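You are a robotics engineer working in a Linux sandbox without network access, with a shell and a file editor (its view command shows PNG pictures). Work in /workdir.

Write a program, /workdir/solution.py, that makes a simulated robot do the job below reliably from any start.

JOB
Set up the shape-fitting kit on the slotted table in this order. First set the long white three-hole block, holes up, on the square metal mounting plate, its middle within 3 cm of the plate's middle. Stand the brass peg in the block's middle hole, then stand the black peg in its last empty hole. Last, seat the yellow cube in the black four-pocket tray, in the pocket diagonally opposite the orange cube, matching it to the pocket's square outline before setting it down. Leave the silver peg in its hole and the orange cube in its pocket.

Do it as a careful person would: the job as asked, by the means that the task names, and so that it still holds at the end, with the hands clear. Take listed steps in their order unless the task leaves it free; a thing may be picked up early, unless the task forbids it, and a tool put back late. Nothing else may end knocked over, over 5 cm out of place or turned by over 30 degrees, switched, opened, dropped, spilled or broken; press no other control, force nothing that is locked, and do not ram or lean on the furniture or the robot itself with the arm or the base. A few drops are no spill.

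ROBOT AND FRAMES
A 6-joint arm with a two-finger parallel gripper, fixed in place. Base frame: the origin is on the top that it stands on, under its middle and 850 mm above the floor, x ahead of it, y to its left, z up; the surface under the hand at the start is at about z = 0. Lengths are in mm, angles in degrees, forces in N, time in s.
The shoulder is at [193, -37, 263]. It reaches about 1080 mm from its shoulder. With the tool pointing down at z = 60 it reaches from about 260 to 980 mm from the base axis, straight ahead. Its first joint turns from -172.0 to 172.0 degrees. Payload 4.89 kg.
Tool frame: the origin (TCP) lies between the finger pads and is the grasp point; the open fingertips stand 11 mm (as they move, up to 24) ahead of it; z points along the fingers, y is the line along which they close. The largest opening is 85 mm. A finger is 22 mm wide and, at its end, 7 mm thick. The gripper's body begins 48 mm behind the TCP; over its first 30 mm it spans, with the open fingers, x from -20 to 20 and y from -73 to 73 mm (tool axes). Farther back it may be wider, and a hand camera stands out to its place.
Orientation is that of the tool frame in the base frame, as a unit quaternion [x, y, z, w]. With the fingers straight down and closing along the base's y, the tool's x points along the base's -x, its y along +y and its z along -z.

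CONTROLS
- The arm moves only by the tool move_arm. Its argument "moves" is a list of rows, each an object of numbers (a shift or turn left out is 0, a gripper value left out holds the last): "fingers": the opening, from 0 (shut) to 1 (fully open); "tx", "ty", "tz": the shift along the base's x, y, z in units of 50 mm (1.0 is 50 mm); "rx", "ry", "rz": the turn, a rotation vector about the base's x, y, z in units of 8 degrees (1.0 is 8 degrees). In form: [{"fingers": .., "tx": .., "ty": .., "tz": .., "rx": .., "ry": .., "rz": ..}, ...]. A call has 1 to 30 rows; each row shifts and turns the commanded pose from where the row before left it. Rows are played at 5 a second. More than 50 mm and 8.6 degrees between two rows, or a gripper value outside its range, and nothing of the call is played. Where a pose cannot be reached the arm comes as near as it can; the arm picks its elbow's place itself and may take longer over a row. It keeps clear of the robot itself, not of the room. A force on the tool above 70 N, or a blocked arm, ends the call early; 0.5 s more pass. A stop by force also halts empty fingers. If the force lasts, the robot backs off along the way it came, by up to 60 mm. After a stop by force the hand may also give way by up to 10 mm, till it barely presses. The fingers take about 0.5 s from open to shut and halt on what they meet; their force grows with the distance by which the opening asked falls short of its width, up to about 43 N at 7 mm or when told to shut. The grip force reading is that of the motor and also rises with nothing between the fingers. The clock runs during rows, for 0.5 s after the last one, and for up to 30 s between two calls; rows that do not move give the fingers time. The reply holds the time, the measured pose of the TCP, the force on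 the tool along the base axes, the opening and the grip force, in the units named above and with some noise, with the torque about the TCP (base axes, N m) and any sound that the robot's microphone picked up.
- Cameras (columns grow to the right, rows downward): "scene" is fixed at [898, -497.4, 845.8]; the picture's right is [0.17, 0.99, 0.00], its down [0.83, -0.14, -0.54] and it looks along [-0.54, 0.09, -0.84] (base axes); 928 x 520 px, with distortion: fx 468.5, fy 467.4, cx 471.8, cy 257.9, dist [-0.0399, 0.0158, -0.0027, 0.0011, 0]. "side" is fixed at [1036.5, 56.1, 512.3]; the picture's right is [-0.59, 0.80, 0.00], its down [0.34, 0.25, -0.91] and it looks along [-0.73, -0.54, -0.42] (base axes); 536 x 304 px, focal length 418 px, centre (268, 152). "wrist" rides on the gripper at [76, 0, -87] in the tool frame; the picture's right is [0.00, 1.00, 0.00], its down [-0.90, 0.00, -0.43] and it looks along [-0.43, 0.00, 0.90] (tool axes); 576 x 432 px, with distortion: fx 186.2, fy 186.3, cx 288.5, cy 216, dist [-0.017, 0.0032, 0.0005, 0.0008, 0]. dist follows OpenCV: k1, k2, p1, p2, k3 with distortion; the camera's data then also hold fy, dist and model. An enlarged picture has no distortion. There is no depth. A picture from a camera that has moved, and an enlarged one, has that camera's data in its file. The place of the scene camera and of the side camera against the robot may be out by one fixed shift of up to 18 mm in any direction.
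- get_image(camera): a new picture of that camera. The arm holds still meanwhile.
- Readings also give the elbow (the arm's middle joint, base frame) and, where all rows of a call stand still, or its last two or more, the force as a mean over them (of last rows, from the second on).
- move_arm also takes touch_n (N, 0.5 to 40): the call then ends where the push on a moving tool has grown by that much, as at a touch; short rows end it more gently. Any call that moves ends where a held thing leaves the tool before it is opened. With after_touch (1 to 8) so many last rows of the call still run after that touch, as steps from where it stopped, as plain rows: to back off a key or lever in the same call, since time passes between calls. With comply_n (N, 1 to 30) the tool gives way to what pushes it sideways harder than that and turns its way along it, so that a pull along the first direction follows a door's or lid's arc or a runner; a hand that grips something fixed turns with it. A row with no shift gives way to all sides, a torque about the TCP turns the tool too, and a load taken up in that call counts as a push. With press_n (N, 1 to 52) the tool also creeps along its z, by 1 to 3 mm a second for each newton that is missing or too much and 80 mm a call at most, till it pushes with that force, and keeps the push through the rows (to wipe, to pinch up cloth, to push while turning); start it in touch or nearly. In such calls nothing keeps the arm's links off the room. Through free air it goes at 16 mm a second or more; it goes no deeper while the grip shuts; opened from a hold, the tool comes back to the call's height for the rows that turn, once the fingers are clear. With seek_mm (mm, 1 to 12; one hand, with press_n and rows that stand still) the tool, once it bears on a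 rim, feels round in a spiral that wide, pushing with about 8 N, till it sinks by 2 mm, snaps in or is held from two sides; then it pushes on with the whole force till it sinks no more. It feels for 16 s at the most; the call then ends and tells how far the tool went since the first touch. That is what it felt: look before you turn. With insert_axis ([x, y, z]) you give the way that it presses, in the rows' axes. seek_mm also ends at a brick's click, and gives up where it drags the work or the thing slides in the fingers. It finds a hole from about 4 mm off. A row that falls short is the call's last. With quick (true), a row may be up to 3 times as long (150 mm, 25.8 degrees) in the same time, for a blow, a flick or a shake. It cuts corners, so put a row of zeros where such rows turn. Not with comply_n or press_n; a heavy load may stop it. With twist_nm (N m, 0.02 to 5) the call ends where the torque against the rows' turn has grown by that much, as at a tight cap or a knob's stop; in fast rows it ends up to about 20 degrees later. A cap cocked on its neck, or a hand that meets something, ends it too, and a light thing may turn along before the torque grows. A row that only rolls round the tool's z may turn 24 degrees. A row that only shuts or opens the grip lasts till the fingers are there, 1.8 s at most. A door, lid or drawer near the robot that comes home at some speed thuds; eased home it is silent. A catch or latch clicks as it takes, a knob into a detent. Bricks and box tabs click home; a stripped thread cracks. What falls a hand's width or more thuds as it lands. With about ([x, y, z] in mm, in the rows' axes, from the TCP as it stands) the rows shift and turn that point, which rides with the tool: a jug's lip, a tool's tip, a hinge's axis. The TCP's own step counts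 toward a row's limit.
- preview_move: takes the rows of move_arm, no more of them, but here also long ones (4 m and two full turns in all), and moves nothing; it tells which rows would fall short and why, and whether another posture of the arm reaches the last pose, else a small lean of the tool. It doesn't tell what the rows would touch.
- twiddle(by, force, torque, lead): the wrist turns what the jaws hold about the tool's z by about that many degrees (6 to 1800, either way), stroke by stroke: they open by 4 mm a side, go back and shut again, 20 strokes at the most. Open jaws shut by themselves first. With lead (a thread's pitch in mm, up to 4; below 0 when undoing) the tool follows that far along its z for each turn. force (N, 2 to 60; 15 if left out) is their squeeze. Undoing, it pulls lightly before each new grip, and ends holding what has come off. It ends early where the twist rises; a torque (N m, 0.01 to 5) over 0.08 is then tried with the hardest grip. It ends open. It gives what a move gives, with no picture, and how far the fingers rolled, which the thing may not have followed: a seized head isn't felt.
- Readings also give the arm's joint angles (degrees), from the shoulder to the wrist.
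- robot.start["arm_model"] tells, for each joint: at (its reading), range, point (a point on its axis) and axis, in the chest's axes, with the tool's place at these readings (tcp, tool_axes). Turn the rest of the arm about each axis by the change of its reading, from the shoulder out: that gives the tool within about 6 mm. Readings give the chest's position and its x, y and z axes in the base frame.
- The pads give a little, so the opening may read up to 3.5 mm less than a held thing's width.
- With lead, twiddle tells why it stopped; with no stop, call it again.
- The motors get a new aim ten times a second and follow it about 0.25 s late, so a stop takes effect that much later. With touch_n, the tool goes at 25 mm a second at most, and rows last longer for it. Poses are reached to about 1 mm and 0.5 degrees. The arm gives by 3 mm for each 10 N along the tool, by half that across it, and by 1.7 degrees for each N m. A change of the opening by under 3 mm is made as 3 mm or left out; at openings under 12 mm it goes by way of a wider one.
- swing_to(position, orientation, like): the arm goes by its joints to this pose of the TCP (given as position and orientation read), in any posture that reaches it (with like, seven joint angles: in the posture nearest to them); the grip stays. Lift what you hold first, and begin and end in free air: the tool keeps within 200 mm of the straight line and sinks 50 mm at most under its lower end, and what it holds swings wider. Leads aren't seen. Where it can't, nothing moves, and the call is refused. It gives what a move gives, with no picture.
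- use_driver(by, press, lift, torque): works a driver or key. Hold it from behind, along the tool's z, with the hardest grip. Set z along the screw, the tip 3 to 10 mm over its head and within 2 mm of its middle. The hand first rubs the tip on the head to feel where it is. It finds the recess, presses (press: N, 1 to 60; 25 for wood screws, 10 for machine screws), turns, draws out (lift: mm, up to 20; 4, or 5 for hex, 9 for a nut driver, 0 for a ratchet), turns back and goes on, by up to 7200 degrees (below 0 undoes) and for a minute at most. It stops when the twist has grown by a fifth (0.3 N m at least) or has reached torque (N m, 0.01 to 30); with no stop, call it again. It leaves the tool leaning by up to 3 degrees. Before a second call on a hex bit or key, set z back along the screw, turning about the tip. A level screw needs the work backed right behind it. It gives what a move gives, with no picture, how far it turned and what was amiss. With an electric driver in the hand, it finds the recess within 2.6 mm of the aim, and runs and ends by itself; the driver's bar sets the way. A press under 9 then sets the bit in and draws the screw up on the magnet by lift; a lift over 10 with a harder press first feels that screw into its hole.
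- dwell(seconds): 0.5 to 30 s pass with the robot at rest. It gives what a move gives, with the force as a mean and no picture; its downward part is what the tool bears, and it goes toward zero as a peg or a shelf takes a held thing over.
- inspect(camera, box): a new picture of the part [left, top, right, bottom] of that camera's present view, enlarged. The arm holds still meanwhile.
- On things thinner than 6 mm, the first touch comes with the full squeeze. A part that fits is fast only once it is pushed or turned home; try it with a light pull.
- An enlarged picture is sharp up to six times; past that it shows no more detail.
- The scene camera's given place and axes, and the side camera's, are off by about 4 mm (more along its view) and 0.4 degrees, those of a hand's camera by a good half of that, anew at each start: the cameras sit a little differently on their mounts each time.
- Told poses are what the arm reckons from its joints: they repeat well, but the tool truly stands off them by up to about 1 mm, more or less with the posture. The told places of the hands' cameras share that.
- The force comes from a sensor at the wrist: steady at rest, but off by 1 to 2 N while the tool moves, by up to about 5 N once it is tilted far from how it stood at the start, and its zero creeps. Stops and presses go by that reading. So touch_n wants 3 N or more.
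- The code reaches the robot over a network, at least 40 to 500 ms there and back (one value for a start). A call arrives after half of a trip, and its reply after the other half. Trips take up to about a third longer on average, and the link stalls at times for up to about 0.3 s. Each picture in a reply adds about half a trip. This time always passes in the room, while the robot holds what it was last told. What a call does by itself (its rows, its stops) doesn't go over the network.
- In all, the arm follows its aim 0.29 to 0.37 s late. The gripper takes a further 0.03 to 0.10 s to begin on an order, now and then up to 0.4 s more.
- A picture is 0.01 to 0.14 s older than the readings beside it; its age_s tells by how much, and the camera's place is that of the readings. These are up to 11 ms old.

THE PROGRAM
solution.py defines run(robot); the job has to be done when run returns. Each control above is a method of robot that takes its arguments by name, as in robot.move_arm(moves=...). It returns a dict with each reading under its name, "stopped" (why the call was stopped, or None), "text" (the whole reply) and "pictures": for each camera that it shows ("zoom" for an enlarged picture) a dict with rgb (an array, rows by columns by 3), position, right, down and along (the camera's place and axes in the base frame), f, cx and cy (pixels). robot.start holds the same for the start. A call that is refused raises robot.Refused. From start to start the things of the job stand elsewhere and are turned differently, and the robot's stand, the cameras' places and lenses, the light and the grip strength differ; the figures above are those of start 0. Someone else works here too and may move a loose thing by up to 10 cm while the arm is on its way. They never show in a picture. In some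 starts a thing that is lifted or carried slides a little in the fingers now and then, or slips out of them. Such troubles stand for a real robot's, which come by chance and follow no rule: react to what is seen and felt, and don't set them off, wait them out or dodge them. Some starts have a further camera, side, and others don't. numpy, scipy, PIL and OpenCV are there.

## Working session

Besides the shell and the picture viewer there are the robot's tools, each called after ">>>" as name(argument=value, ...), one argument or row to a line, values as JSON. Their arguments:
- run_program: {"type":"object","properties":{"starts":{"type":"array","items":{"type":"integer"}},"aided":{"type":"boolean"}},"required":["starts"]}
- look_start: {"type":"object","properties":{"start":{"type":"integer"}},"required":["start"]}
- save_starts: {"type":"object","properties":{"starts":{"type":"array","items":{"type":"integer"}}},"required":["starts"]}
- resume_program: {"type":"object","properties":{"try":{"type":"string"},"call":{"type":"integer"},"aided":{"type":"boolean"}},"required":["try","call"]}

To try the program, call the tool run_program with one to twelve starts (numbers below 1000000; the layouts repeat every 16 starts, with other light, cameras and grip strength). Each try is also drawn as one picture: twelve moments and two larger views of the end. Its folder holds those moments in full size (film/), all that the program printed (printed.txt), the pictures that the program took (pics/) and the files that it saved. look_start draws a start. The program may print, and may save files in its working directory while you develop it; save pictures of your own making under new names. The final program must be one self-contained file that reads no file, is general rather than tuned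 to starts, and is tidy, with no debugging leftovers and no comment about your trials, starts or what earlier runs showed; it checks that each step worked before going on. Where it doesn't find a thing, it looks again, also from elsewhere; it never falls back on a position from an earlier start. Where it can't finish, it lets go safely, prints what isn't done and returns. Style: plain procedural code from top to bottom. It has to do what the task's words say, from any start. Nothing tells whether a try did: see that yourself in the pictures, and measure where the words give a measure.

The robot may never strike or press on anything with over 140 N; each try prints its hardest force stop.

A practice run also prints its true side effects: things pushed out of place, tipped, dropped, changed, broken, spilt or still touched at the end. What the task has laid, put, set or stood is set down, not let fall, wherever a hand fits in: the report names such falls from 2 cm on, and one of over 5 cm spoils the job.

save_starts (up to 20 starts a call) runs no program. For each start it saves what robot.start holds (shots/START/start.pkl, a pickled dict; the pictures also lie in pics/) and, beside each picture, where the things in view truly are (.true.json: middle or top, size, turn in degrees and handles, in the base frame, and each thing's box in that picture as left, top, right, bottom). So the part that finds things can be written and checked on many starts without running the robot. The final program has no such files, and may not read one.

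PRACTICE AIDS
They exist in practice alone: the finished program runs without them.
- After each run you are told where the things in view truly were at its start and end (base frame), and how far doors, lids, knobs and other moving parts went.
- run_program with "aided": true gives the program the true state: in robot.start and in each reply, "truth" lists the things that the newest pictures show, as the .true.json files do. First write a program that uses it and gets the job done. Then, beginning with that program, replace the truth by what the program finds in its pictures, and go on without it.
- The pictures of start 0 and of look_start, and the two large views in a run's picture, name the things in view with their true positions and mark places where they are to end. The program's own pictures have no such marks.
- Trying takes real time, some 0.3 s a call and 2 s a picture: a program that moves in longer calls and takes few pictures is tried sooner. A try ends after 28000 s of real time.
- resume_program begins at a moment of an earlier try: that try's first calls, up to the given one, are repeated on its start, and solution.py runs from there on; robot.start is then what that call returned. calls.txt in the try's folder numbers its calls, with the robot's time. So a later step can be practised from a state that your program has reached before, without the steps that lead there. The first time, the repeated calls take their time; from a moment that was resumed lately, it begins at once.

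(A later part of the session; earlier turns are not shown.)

>>> run_program(
  starts=[807,808,809,810,811,812,813,814,815,816,817,818],
)

```text
start 807: the program ran to its end; ended at 334 s after 183 calls; force stops 0; side effects: none; picture: runs/031_start807/film.png
truly, at the start (base frame, mm): peg block middle [378.0, -403.0, 15.0], turned 90.0 degrees; mounting plate top [215.0, -552.0, 15.0], turned 90.0 degrees; brass peg middle [325.0, -200.0, 30.0], turned 90.0 degrees; peg block's middle hole top [378.0, -403.0, 5.0], turned 90.0 degrees; plastic peg middle [450.0, -116.0, 30.0], turned -156.0 degrees; peg block's right hole top [378.0, -358.0, 5.0], turned 90.0 degrees; yellow cube middle [761.0, -716.0, 25.0], turned 123.0 degrees; pallet's back right pocket top [516.0, -521.0, 4.0], turned 90.0 degrees; aluminium peg middle [378.0, -448.0, 35.0], turned 90.0 degrees
truly, at the end (base frame, mm): peg block middle [216.0, -552.0, 30.0], turned 90.0 degrees; mounting plate top [215.0, -552.0, 15.0], turned 90.0 degrees; brass peg middle [216.0, -552.0, 50.0], turned 61.0 degrees; peg block's middle hole top [216.0, -552.0, 20.0], turned 90.0 degrees; plastic peg middle [216.0, -507.0, 50.0], turned 153.0 degrees; peg block's right hole top [216.0, -507.0, 20.0], turned 90.0 degrees; yellow cube middle [516.0, -521.0, 29.0], turned 90.0 degrees; pallet's back right pocket top [516.0, -521.0, 4.0], turned 90.0 degrees; aluminium peg middle [216.0, -597.0, 50.0], turned 90.0 degrees; red cube middle [202.0, -824.0, 25.0], turned 68.0 degrees; cube pallet middle [545.0, -550.0, 9.0], turned 90.0 degrees; orange cube middle [575.0, -580.0, 29.0], turned 90.0 degrees
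truly, parts that move: feeder power switch turns from -12 (shut) to 12 (open) degrees: -12 at the start, -12 to -12 on the way, -12 at the end; hopper lid turns from 0 (shut) to 110 (open) degrees: -0 at the start, -0 to -0 on the way, -0 at the end; upper table drawer slides from 0 (shut) to 360 (open) mm: 0 at the start, 0 to 0 on the way, 0 at the end; lower table drawer slides from 0 (shut) to 360 (open) mm: 0 at the start, 0 to 0 on the way, 0 at the end; emergency stop button slides from 0 (shut) to 5 (open) mm: 0 at the start, 0 to 0 on the way, 0 at the end
The block is in place.
The brass peg is in place.
The black peg is in place.
The yellow cube is in place.
The kit is set up.

start 808: the program ran to its end; ended at 346 s after 187 calls; force stops 0; side effects: none; picture: runs/031_start808/film.png
truly, at the start (base frame, mm): peg block middle [337.0, -231.0, 15.0], turned 90.0 degrees; mounting plate top [165.0, -551.0, 15.0], turned 90.0 degrees; brass peg middle [275.0, -200.0, 30.0], turned 90.0 degrees; peg block's middle hole top [337.0, -231.0, 5.0], turned 90.0 degrees; plastic peg middle [597.0, -476.0, 30.0], turned 131.0 degrees; peg block's right hole top [337.0, -186.0, 5.0], turned 90.0 degrees; yellow cube middle [625.0, -584.0, 25.0], turned 102.0 degrees; pallet's back right pocket top [466.0, -520.0, 4.0], turned 90.0 degrees; hopper lid middle [603.0, -171.0, 148.0], turned to -0.0 degrees (shut 0.0, open 110.0); feeder power switch middle [521.0, -191.0, 115.0], turned to -12.0 degrees (shut -12.0, open 12.0); socket screw middle [560.0, -176.0, 104.0], turned 173.0 degrees; socket screw middle [595.0, -147.0, 104.0], turned 125.0 degrees; socket screw middle [604.0, -201.0, 104.0], turned 95.0 degrees; screw feeder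 middle [620.0, -171.0, 75.0], turned 90.0 degrees; feeder cord middle [505.0, -70.0, 14.0]; feeder plug middle [652.0, -60.0, 29.0], turned 90.0 degrees
truly, at the end (base frame, mm): peg block middle [165.0, -552.0, 30.0], turned 90.0 degrees; mounting plate top [165.0, -551.0, 15.0], turned 90.0 degrees; brass peg middle [165.0, -552.0, 50.0], turned 75.0 degrees; peg block's middle hole top [165.0, -552.0, 20.0], turned 90.0 degrees; plastic peg middle [166.0, -508.0, 50.0], turned 86.0 degrees; peg block's right hole top [165.0, -507.0, 20.0], turned 90.0 degrees; yellow cube middle [466.0, -520.0, 29.0], turned 90.0 degrees; pallet's back right pocket top [466.0, -520.0, 4.0], turned 90.0 degrees; aluminium peg middle [165.0, -597.0, 50.0], turned 90.0 degrees; red cube middle [152.0, -824.0, 25.0], turned 68.0 degrees; cube pallet middle [495.0, -550.0, 9.0], turned 90.0 degrees; orange cube middle [525.0, -579.0, 29.0], turned 90.0 degrees
truly, parts that move: hopper lid turns from 0 (shut) to 110 (open) degrees: -0 at the start, -0 to -0 on the way, -0 at the end; feeder power switch turns from -12 (shut) to 12 (open) degrees: -12 at the start, -12 to -12 on the way, -12 at the end
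The block is in place.
The brass peg is in place.
The black peg is in place.
The yellow cube is in place.
The kit is set up.

start 809: the program ran to its end; ended at 465 s after 214 calls; force stops 0; side effects: none; picture: runs/031_start809/film.png
truly, at the start (base frame, mm): peg block middle [463.0, -171.0, 15.0], turned 0.0 degrees; mounting plate top [248.0, -215.0, 15.0], turned 0.0 degrees; brass peg middle [600.0, -325.0, 30.0], turned 0.0 degrees; peg block's middle hole top [463.0, -171.0, 5.0], turned 0.0 degrees; plastic peg middle [653.0, -459.0, 30.0], turned 74.0 degrees; peg block's right hole top [508.0, -171.0, 5.0], turned 0.0 degrees; yellow cube middle [68.0, -861.0, 25.0], turned -138.0 degrees; pallet's back right pocket top [279.0, -516.0, 4.0], turned 0.0 degrees; aluminium peg middle [418.0, -171.0, 35.0], turned 0.0 degrees; feeder power switch middle [608.0, -571.0, 115.0], turned to -12.0 degrees (shut -12.0, open 12.0); socket screw middle [624.0, -610.0, 104.0], turned 83.0 degrees
truly, at the end (base frame, mm): peg block middle [249.0, -215.0, 30.0], turned 0.0 degrees; mounting plate top [248.0, -215.0, 15.0], turned 0.0 degrees; brass peg middle [249.0, -215.0, 50.0], turned -151.0 degrees; peg block's middle hole top [249.0, -215.0, 20.0], turned 0.0 degrees; plastic peg middle [294.0, -215.0, 50.0], turned -45.0 degrees; peg block's right hole top [294.0, -215.0, 20.0], turned 0.0 degrees; yellow cube middle [280.0, -516.0, 29.0], turned -90.0 degrees; pallet's back right pocket top [280.0, -516.0, 4.0], turned 0.0 degrees; aluminium peg middle [204.0, -215.0, 50.0], turned 0.0 degrees; red cube middle [-24.0, -202.0, 25.0], turned -22.0 degrees
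truly, parts that move: feeder power switch turns from -12 (shut) to 12 (open) degrees: -12 at the start, -12 to -12 on the way, -12 at the end; hopper lid turns from 0 (shut) to 110 (open) degrees: -0 at the start, -0 to -0 on the way, -0 at the end; pendant power button slides from 0 (shut) to 2 (open) mm: -0 at the start, -0 to -0 on the way, -0 at the end; emergency stop button slides from 0 (shut) to 5 (open) mm: 0 at the start, 0 to 0 on the way, 0 at the end; upper table drawer slides from 0 (shut) to 360 (open) mm: 0 at the start, 0 to 0 on the way, 0 at the end
The block is in place.
Trouble: the brass peg slipped out of the fingers.
The brass peg is in place.
The black peg is in place.
The yellow cube is in place.
The kit is set up.

start 810: the program ran to its end; ended at 395 s after 187 calls; force stops 0; side effects: none; picture: runs/031_start810/film.png
truly, at the start (base frame, mm): peg block middle [804.0, 170.0, 15.0], turned 45.0 degrees; mounting plate top [398.0, 94.0, 15.0], turned 45.0 degrees; brass peg middle [725.0, 265.0, 30.0], turned 45.0 degrees; peg block's middle hole top [804.0, 170.0, 5.0], turned 45.0 degrees; plastic peg middle [958.0, -107.0, 30.0], turned -1.0 degrees; peg block's right hole top [836.0, 202.0, 5.0], turned 45.0 degrees; yellow cube middle [518.0, -562.0, 25.0], turned 6.0 degrees; pallet's back right pocket top [633.0, -96.0, 4.0], turned 45.0 degrees; aluminium peg middle [772.0, 139.0, 35.0], turned 45.0 degrees
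truly, at the end (base frame, mm): peg block middle [398.0, 95.0, 30.0], turned 45.0 degrees; mounting plate top [398.0, 94.0, 15.0], turned 45.0 degrees; brass peg middle [398.0, 94.0, 50.0], turned -105.0 degrees; peg block's middle hole top [398.0, 95.0, 20.0], turned 45.0 degrees; plastic peg middle [430.0, 126.0, 50.0], turned -75.0 degrees; peg block's right hole top [430.0, 127.0, 20.0], turned 45.0 degrees; yellow cube middle [633.0, -96.0, 29.0], turned 45.0 degrees; pallet's back right pocket top [633.0, -96.0, 4.0], turned 45.0 degrees; aluminium peg middle [366.0, 63.0, 50.0], turned 45.0 degrees; red cube middle [196.0, -89.0, 25.0], turned 23.0 degrees
truly, parts that move: feeder power switch turns from -12 (shut) to 12 (open) degrees: -12 at the start, -12 to -12 on the way, -12 at the end; hopper lid turns from 0 (shut) to 110 (open) degrees: -0 at the start, -0 to -0 on the way, -0 at the end; pendant power button slides from 0 (shut) to 2 (open) mm: -0 at the start, -0 to -0 on the way, -0 at the end; emergency stop button slides from 0 (shut) to 5 (open) mm: 0 at the start, 0 to 0 on the way, 0 at the end
The block is in place.
The brass peg is in place.
The black peg is in place.
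The yellow cube is in place.
The kit is set up.

start 811: the program ran to its end; ended at 389 s after 180 calls; force stops 0; side effects: none; picture: runs/031_start811/film.png
truly, at the start (base frame, mm): peg block middle [229.0, -272.0, 15.0], turned 90.0 degrees; mounting plate top [215.0, -552.0, 15.0], turned 90.0 degrees; brass peg middle [325.0, -200.0, 30.0], turned 90.0 degrees; peg block's middle hole top [229.0, -272.0, 5.0], turned 90.0 degrees; plastic peg middle [308.0, -326.0, 30.0], turned 179.0 degrees; peg block's right hole top [229.0, -227.0, 5.0], turned 90.0 degrees; yellow cube middle [604.0, -753.0, 25.0], turned 93.0 degrees; pallet's back right pocket top [516.0, -521.0, 4.0], turned 90.0 degrees; hopper lid middle [653.0, -172.0, 148.0], turned to -0.0 degrees (shut 0.0, open 110.0); socket screw middle [645.0, -147.0, 104.0], turned 125.0 degrees; socket screw middle [610.0, -176.0, 104.0], turned 173.0 degrees; feeder power switch middle [571.0, -192.0, 115.0], turned to -12.0 degrees (shut -12.0, open 12.0); socket screw middle [654.0, -201.0, 104.0], turned 95.0 degrees; feeder plug middle [702.0, -61.0, 29.0], turned 90.0 degrees; feeder cord middle [555.0, -70.0, 14.0]; screw feeder middle [670.0, -172.0, 75.0], turned 90.0 degrees
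truly, at the end (base frame, mm): peg block middle [215.0, -551.0, 30.0], turned 90.0 degrees; mounting plate top [215.0, -552.0, 15.0], turned 90.0 degrees; brass peg middle [215.0, -552.0, 50.0], turned 59.0 degrees; peg block's middle hole top [215.0, -551.0, 20.0], turned 90.0 degrees; plastic peg middle [215.0, -507.0, 50.0], turned 164.0 degrees; peg block's right hole top [215.0, -506.0, 20.0], turned 90.0 degrees; yellow cube middle [515.0, -520.0, 29.0], turned 90.0 degrees; pallet's back right pocket top [516.0, -520.0, 4.0], turned 90.0 degrees; aluminium peg middle [215.0, -596.0, 50.0], turned 90.0 degrees; cube pallet middle [545.0, -550.0, 9.0], turned 90.0 degrees; red cube middle [202.0, -824.0, 25.0], turned 68.0 degrees; orange cube middle [575.0, -580.0, 29.0], turned 90.0 degrees
truly, parts that move: hopper lid turns from 0 (shut) to 110 (open) degrees: -0 at the start, -0 to -0 on the way, -0 at the end; feeder power switch turns from -12 (shut) to 12 (open) degrees: -12 at the start, -12 to -12 on the way, -12 at the end; emergency stop button slides from 0 (shut) to 5 (open) mm: 0 at the start, 0 to 0 on the way, 0 at the end
The block is in place.
The brass peg is in place.
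The black peg is in place.
The yellow cube is in place.
The kit is set up.

start 812: the program ran to its end; ended at 406 s after 181 calls; force stops 0; side effects: none; picture: runs/031_start812/film.png
truly, at the start (base frame, mm): peg block middle [558.0, -348.0, 15.0], turned 0.0 degrees; mounting plate top [348.0, -215.0, 15.0], turned 0.0 degrees; brass peg middle [700.0, -325.0, 30.0], turned 0.0 degrees; peg block's middle hole top [558.0, -348.0, 5.0], turned 0.0 degrees; plastic peg middle [485.0, -597.0, 30.0], turned -159.0 degrees; peg block's right hole top [603.0, -348.0, 5.0], turned 0.0 degrees; yellow cube middle [62.0, -663.0, 25.0], turned 75.0 degrees; pallet's back right pocket top [379.0, -516.0, 4.0], turned 0.0 degrees; aluminium peg middle [513.0, -348.0, 35.0], turned 0.0 degrees
truly, at the end (base frame, mm): peg block middle [350.0, -214.0, 30.0], turned 0.0 degrees; mounting plate top [348.0, -215.0, 15.0], turned 0.0 degrees; brass peg middle [350.0, -214.0, 50.0], turned -135.0 degrees; peg block's middle hole top [350.0, -214.0, 20.0], turned 0.0 degrees; plastic peg middle [394.0, -214.0, 50.0], turned 81.0 degrees; peg block's right hole top [395.0, -214.0, 20.0], turned 0.0 degrees; yellow cube middle [380.0, -516.0, 29.0], turned 90.0 degrees; pallet's back right pocket top [379.0, -516.0, 4.0], turned 0.0 degrees; aluminium peg middle [305.0, -214.0, 50.0], turned 0.0 degrees; red cube middle [76.0, -202.0, 25.0], turned -22.0 degrees
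truly, parts that move: feeder power switch turns from -12 (shut) to 12 (open) degrees: -12 at the start, -12 to -12 on the way, -12 at the end; hopper lid turns from 0 (shut) to 110 (open) degrees: -0 at the start, -0 to -0 on the way, -0 at the end; emergency stop button slides from 0 (shut) to 5 (open) mm: 0 at the start, 0 to 0 on the way, 0 at the end; pendant power button slides from 0 (shut) to 2 (open) mm: -0 at the start, -0 to -0 on the way, -0 at the end; upper table drawer slides from 0 (shut) to 360 (open) mm: 0 at the start, 0 to 0 on the way, 0 at the end
The block is in place.
The brass peg is in place.
The black peg is in place.
The yellow cube is in place.
The kit is set up.

start 813: the program ran to its end; ended at 338 s after 179 calls; force stops 0; side effects: none; picture: runs/031_start813/film.png
truly, at the start (base frame, mm): peg block middle [433.0, -145.0, 15.0], turned 90.0 degrees; mounting plate top [215.0, -501.0, 15.0], turned 90.0 degrees; brass peg middle [325.0, -150.0, 30.0], turned 90.0 degrees; peg block's middle hole top [433.0, -145.0, 5.0], turned 90.0 degrees; plastic peg middle [497.0, -175.0, 30.0], turned -127.0 degrees; peg block's right hole top [433.0, -100.0, 5.0], turned 90.0 degrees; yellow cube middle [710.0, -569.0, 25.0], turned -135.0 degrees; pallet's back right pocket top [516.0, -470.0, 4.0], turned 90.0 degrees; feeder power switch middle [571.0, -141.0, 115.0], turned to -12.0 degrees (shut -12.0, open 12.0); hopper lid middle [653.0, -121.0, 148.0], turned to -0.0 degrees (shut 0.0, open 110.0); socket screw middle [610.0, -126.0, 104.0], turned 173.0 degrees; socket screw middle [645.0, -97.0, 104.0], turned 125.0 degrees; aluminium peg middle [433.0, -190.0, 35.0], turned 90.0 degrees; socket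 screw middle [654.0, -151.0, 104.0], turned 95.0 degrees; feeder cord middle [555.0, -20.0, 14.0]; screw feeder middle [670.0, -121.0, 75.0], turned 90.0 degrees
truly, at the end (base frame, mm): peg block middle [215.0, -501.0, 30.0], turned 90.0 degrees; mounting plate top [215.0, -501.0, 15.0], turned 90.0 degrees; brass peg middle [215.0, -501.0, 50.0], turned 60.0 degrees; peg block's middle hole top [215.0, -501.0, 20.0], turned 90.0 degrees; plastic peg middle [215.0, -456.0, 50.0], turned 143.0 degrees; peg block's right hole top [215.0, -456.0, 20.0], turned 90.0 degrees; yellow cube middle [515.0, -470.0, 29.0], turned 180.0 degrees; pallet's back right pocket top [516.0, -470.0, 4.0], turned 90.0 degrees; aluminium peg middle [215.0, -546.0, 50.0], turned 90.0 degrees; cube pallet middle [545.0, -500.0, 9.0], turned 90.0 degrees; red cube middle [202.0, -774.0, 25.0], turned 68.0 degrees; orange cube middle [575.0, -529.0, 29.0], turned 90.0 degrees
truly, parts that move: feeder power switch turns from -12 (shut) to 12 (open) degrees: -12 at the start, -12 to -12 on the way, -12 at the end; hopper lid turns from 0 (shut) to 110 (open) degrees: -0 at the start, -0 to -0 on the way, -0 at the end; upper table drawer slides from 0 (shut) to 360 (open) mm: 0 at the start, 0 to 0 on the way, 0 at the end
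The block is in place.
The brass peg is in place.
The black peg is in place.
The yellow cube is in place.
The kit is set up.

start 814: the program ran to its end; ended at 414 s after 187 calls; force stops 0; side effects: none; picture: runs/031_start814/film.png
truly, at the start (base frame, mm): peg block middle [350.0, -391.0, 15.0], turned 90.0 degrees; mounting plate top [215.0, -551.0, 15.0], turned 90.0 degrees; brass peg middle [325.0, -200.0, 30.0], turned 90.0 degrees; peg block's middle hole top [350.0, -391.0, 5.0], turned 90.0 degrees; plastic peg middle [508.0, -193.0, 30.0], turned -125.0 degrees; peg block's right hole top [350.0, -346.0, 5.0], turned 90.0 degrees; yellow cube middle [471.0, -650.0, 25.0], turned 90.0 degrees; pallet's back right pocket top [516.0, -520.0, 4.0], turned 90.0 degrees; red cube middle [202.0, -824.0, 25.0], turned 68.0 degrees; aluminium peg middle [351.0, -436.0, 35.0], turned 90.0 degrees
truly, at the end (base frame, mm): peg block middle [215.0, -552.0, 30.0], turned 90.0 degrees; mounting plate top [215.0, -551.0, 15.0], turned 90.0 degrees; brass peg middle [214.0, -552.0, 50.0], turned 60.0 degrees; peg block's middle hole top [215.0, -552.0, 20.0], turned 90.0 degrees; plastic peg middle [214.0, -507.0, 50.0], turned 145.0 degrees; peg block's right hole top [215.0, -507.0, 20.0], turned 90.0 degrees; yellow cube middle [515.0, -520.0, 29.0], turned 90.0 degrees; pallet's back right pocket top [516.0, -520.0, 4.0], turned 90.0 degrees; aluminium peg middle [214.0, -597.0, 50.0], turned 90.0 degrees; cube pallet middle [545.0, -550.0, 9.0], turned 90.0 degrees; red cube middle [202.0, -824.0, 25.0], turned 68.0 degrees; orange cube middle [575.0, -579.0, 29.0], turned 90.0 degrees
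truly, parts that move: feeder power switch turns from -12 (shut) to 12 (open) degrees: -12 at the start, -12 to -12 on the way, -12 at the end; hopper lid turns from 0 (shut) to 110 (open) degrees: -0 at the start, -0 to -0 on the way, -0 at the end
The block is in place.
The brass peg is in place.
The black peg is in place.
The yellow cube is in place.
The kit is set up.

start 815: the program ran to its end; ended at 335 s after 180 calls; force stops 0; side effects: none; picture: runs/031_start815/film.png
truly, at the start (base frame, mm): peg block middle [383.0, -506.0, 15.0], turned 90.0 degrees; mounting plate top [215.0, -551.0, 15.0], turned 90.0 degrees; brass peg middle [325.0, -200.0, 30.0], turned 90.0 degrees; peg block's middle hole top [383.0, -506.0, 5.0], turned 90.0 degrees; plastic peg middle [494.0, -411.0, 30.0], turned -47.0 degrees; peg block's right hole top [383.0, -461.0, 5.0], turned 90.0 degrees; yellow cube middle [715.0, -573.0, 25.0], turned -80.0 degrees; pallet's back right pocket top [516.0, -520.0, 4.0], turned 90.0 degrees; feeder power switch middle [571.0, -191.0, 115.0], turned to -12.0 degrees (shut -12.0, open 12.0); hopper lid middle [653.0, -171.0, 148.0], turned to -0.0 degrees (shut 0.0, open 110.0); socket screw middle [610.0, -176.0, 104.0], turned 173.0 degrees; socket screw middle [645.0, -147.0, 104.0], turned 125.0 degrees; socket screw middle [654.0, -201.0, 104.0], turned 95.0 degrees; screw feeder middle [670.0, -171.0, 75.0], turned 90.0 degrees; feeder cord middle [555.0, -70.0, 14.0]; feeder plug middle [702.0, -60.0, 29.0], turned 90.0 degrees
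truly, at the end (base frame, mm): peg block middle [215.0, -551.0, 30.0], turned 90.0 degrees; mounting plate top [215.0, -551.0, 15.0], turned 90.0 degrees; brass peg middle [215.0, -552.0, 50.0], turned 60.0 degrees; peg block's middle hole top [215.0, -551.0, 20.0], turned 90.0 degrees; plastic peg middle [215.0, -506.0, 50.0], turned -77.0 degrees; peg block's right hole top [215.0, -506.0, 20.0], turned 90.0 degrees; yellow cube middle [516.0, -520.0, 29.0], turned -90.0 degrees; pallet's back right pocket top [516.0, -520.0, 4.0], turned 90.0 degrees; aluminium peg middle [215.0, -596.0, 50.0], turned 90.0 degrees; cube pallet middle [545.0, -550.0, 9.0], turned 90.0 degrees; red cube middle [202.0, -824.0, 25.0], turned 68.0 degrees; orange cube middle [575.0, -579.0, 29.0], turned 90.0 degrees
truly, parts that move: feeder power switch turns from -12 (shut) to 12 (open) degrees: -12 at the start, -12 to -12 on the way, -12 at the end; hopper lid turns from 0 (shut) to 110 (open) degrees: -0 at the start, -0 to -0 on the way, -0 at the end
The block is in place.
The brass peg is in place.
The black peg is in place.
The yellow cube is in place.
The kit is set up.

start 816: the program ran to its end; ended at 547 s after 269 calls; force stops 0; side effects: none; picture: runs/031_start816/film.png
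truly, at the start (base frame, mm): peg block middle [278.0, -364.0, 15.0], turned 90.0 degrees; mounting plate top [215.0, -552.0, 15.0], turned 90.0 degrees; brass peg middle [325.0, -200.0, 30.0], turned 90.0 degrees; peg block's middle hole top [278.0, -364.0, 5.0], turned 90.0 degrees; plastic peg middle [653.0, -449.0, 30.0], turned -37.0 degrees; peg block's right hole top [278.0, -319.0, 5.0], turned 90.0 degrees; yellow cube middle [724.0, -532.0, 25.0], turned -13.0 degrees; pallet's back right pocket top [516.0, -521.0, 4.0], turned 90.0 degrees; aluminium peg middle [278.0, -409.0, 35.0], turned 90.0 degrees; cube pallet middle [545.0, -550.0, 9.0], turned 90.0 degrees
truly, at the end (base frame, mm): peg block middle [215.0, -551.0, 30.0], turned 98.0 degrees; mounting plate top [215.0, -552.0, 15.0], turned 90.0 degrees; brass peg middle [215.0, -551.0, 50.0], turned 68.0 degrees; peg block's middle hole top [215.0, -551.0, 20.0], turned 98.0 degrees; plastic peg middle [208.0, -507.0, 50.0], turned -73.0 degrees; peg block's right hole top [208.0, -507.0, 20.0], turned 98.0 degrees; yellow cube middle [516.0, -520.0, 29.0], turned -91.0 degrees; pallet's back right pocket top [516.0, -521.0, 4.0], turned 90.0 degrees; aluminium peg middle [221.0, -595.0, 50.0], turned 90.0 degrees; red cube middle [202.0, -824.0, 25.0], turned 68.0 degrees; cube pallet middle [545.0, -550.0, 9.0], turned 90.0 degrees; orange cube middle [575.0, -580.0, 29.0], turned 90.0 degrees
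truly, parts that move: feeder power switch turns from -12 (shut) to 12 (open) degrees: -12 at the start, -12 to -12 on the way, -12 at the end; hopper lid turns from 0 (shut) to 110 (open) degrees: -0 at the start, -0 to -0 on the way, -0 at the end
Trouble: the block slipped out of the fingers.
Trouble: the block slipped out of the fingers.
Trouble: the block slipped out of the fingers.
The block is in place.
The brass peg is in place.
The black peg is in place.
The yellow cube is in place.
The kit is set up.

start 817: the program ran to its end; ended at 354 s after 183 calls; force stops 0; side effects: none; picture: runs/031_start817/film.png
truly, at the start (base frame, mm): peg block middle [437.0, -161.0, 15.0], turned 90.0 degrees; mounting plate top [215.0, -551.0, 15.0], turned 90.0 degrees; brass peg middle [325.0, -200.0, 30.0], turned 90.0 degrees; peg block's middle hole top [437.0, -161.0, 5.0], turned 90.0 degrees; plastic peg middle [558.0, -310.0, 30.0], turned -71.0 degrees; peg block's right hole top [437.0, -116.0, 5.0], turned 90.0 degrees; yellow cube middle [651.0, -635.0, 25.0], turned -2.0 degrees; pallet's back right pocket top [516.0, -520.0, 4.0], turned 90.0 degrees; hopper lid middle [653.0, -171.0, 148.0], turned to -0.0 degrees (shut 0.0, open 110.0); feeder power switch middle [571.0, -191.0, 115.0], turned to -12.0 degrees (shut -12.0, open 12.0); socket screw middle [645.0, -147.0, 104.0], turned 125.0 degrees; socket screw middle [610.0, -176.0, 104.0], turned 173.0 degrees; feeder cord middle [555.0, -70.0, 14.0]; socket screw middle [654.0, -201.0, 104.0], turned 95.0 degrees; feeder plug middle [702.0, -60.0, 29.0], turned 90.0 degrees; screw feeder middle [670.0, -171.0, 75.0], turned 90.0 degrees
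truly, at the end (base frame, mm): peg block middle [215.0, -551.0, 30.0], turned 91.0 degrees; mounting plate top [215.0, -551.0, 15.0], turned 90.0 degrees; brass peg middle [216.0, -551.0, 50.0], turned 62.0 degrees; peg block's middle hole top [215.0, -551.0, 20.0], turned 91.0 degrees; plastic peg middle [215.0, -506.0, 50.0], turned 155.0 degrees; peg block's right hole top [214.0, -507.0, 20.0], turned 91.0 degrees; yellow cube middle [516.0, -520.0, 29.0], turned -90.0 degrees; pallet's back right pocket top [516.0, -520.0, 4.0], turned 90.0 degrees; aluminium peg middle [215.0, -596.0, 50.0], turned 91.0 degrees; cube pallet middle [545.0, -550.0, 9.0], turned 90.0 degrees; red cube middle [202.0, -824.0, 25.0], turned 68.0 degrees; orange cube middle [575.0, -579.0, 29.0], turned 90.0 degrees
truly, parts that move: hopper lid turns from 0 (shut) to 110 (open) degrees: -0 at the start, -0 to -0 on the way, -0 at the end; feeder power switch turns from -12 (shut) to 12 (open) degrees: -12 at the start, -12 to -12 on the way, -12 at the end; emergency stop button slides from 0 (shut) to 5 (open) mm: 0 at the start, 0 to 0 on the way, 0 at the end
The block is in place.
The brass peg is in place.
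The black peg is in place.
The yellow cube is in place.
The kit is set up.

start 818: the program ran to its end; ended at 332 s after 185 calls; force stops 0; side effects: none; picture: runs/031_start818/film.png
truly, at the start (base frame, mm): peg block middle [309.0, -425.0, 15.0], turned 0.0 degrees; mounting plate top [248.0, -215.0, 15.0], turned 0.0 degrees; brass peg middle [600.0, -325.0, 30.0], turned 0.0 degrees; peg block's middle hole top [309.0, -425.0, 5.0], turned 0.0 degrees; plastic peg middle [448.0, -649.0, 30.0], turned -3.0 degrees; peg block's right hole top [354.0, -425.0, 5.0], turned 0.0 degrees; yellow cube middle [101.0, -863.0, 25.0], turned -156.0 degrees; pallet's back right pocket top [279.0, -516.0, 4.0], turned 0.0 degrees; aluminium peg middle [264.0, -425.0, 35.0], turned 0.0 degrees; orange cube middle [220.0, -575.0, 29.0], turned 0.0 degrees; cube pallet middle [250.0, -545.0, 9.0], turned 0.0 degrees; feeder power switch middle [608.0, -571.0, 115.0], turned to -12.0 degrees (shut -12.0, open 12.0); socket screw middle [599.0, -654.0, 104.0], turned 5.0 degrees; hopper lid middle [628.0, -653.0, 148.0], turned to -0.0 degrees (shut 0.0, open 110.0); blue cube middle [-49.0, -575.0, 25.0], turned 3.0 degrees; red cube middle [-24.0, -202.0, 25.0], turned -22.0 degrees
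truly, at the end (base frame, mm): peg block middle [249.0, -215.0, 30.0], turned 0.0 degrees; mounting plate top [248.0, -215.0, 15.0], turned 0.0 degrees; brass peg middle [250.0, -215.0, 50.0], turned -134.0 degrees; peg block's middle hole top [249.0, -215.0, 20.0], turned 0.0 degrees; plastic peg middle [294.0, -215.0, 50.0], turned -153.0 degrees; peg block's right hole top [294.0, -215.0, 20.0], turned 0.0 degrees; yellow cube middle [280.0, -516.0, 29.0], turned -180.0 degrees; pallet's back right pocket top [280.0, -516.0, 4.0], turned 0.0 degrees; aluminium peg middle [204.0, -215.0, 50.0], turned 0.0 degrees; red cube middle [-24.0, -202.0, 25.0], turned -22.0 degrees
truly, parts that move: feeder power switch turns from -12 (shut) to 12 (open) degrees: -12 at the start, -12 to -12 on the way, -12 at the end; hopper lid turns from 0 (shut) to 110 (open) degrees: -0 at the start, -0 to -0 on the way, -0 at the end; pendant power button slides from 0 (shut) to 2 (open) mm: -0 at the start, -0 to -0 on the way, -0 at the end; emergency stop button slides from 0 (shut) to 5 (open) mm: 0 at the start, 0 to 0 on the way, 0 at the end
The block is in place.
The brass peg is in place.
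The black peg is in place.
The yellow cube is in place.
The kit is set up.
```

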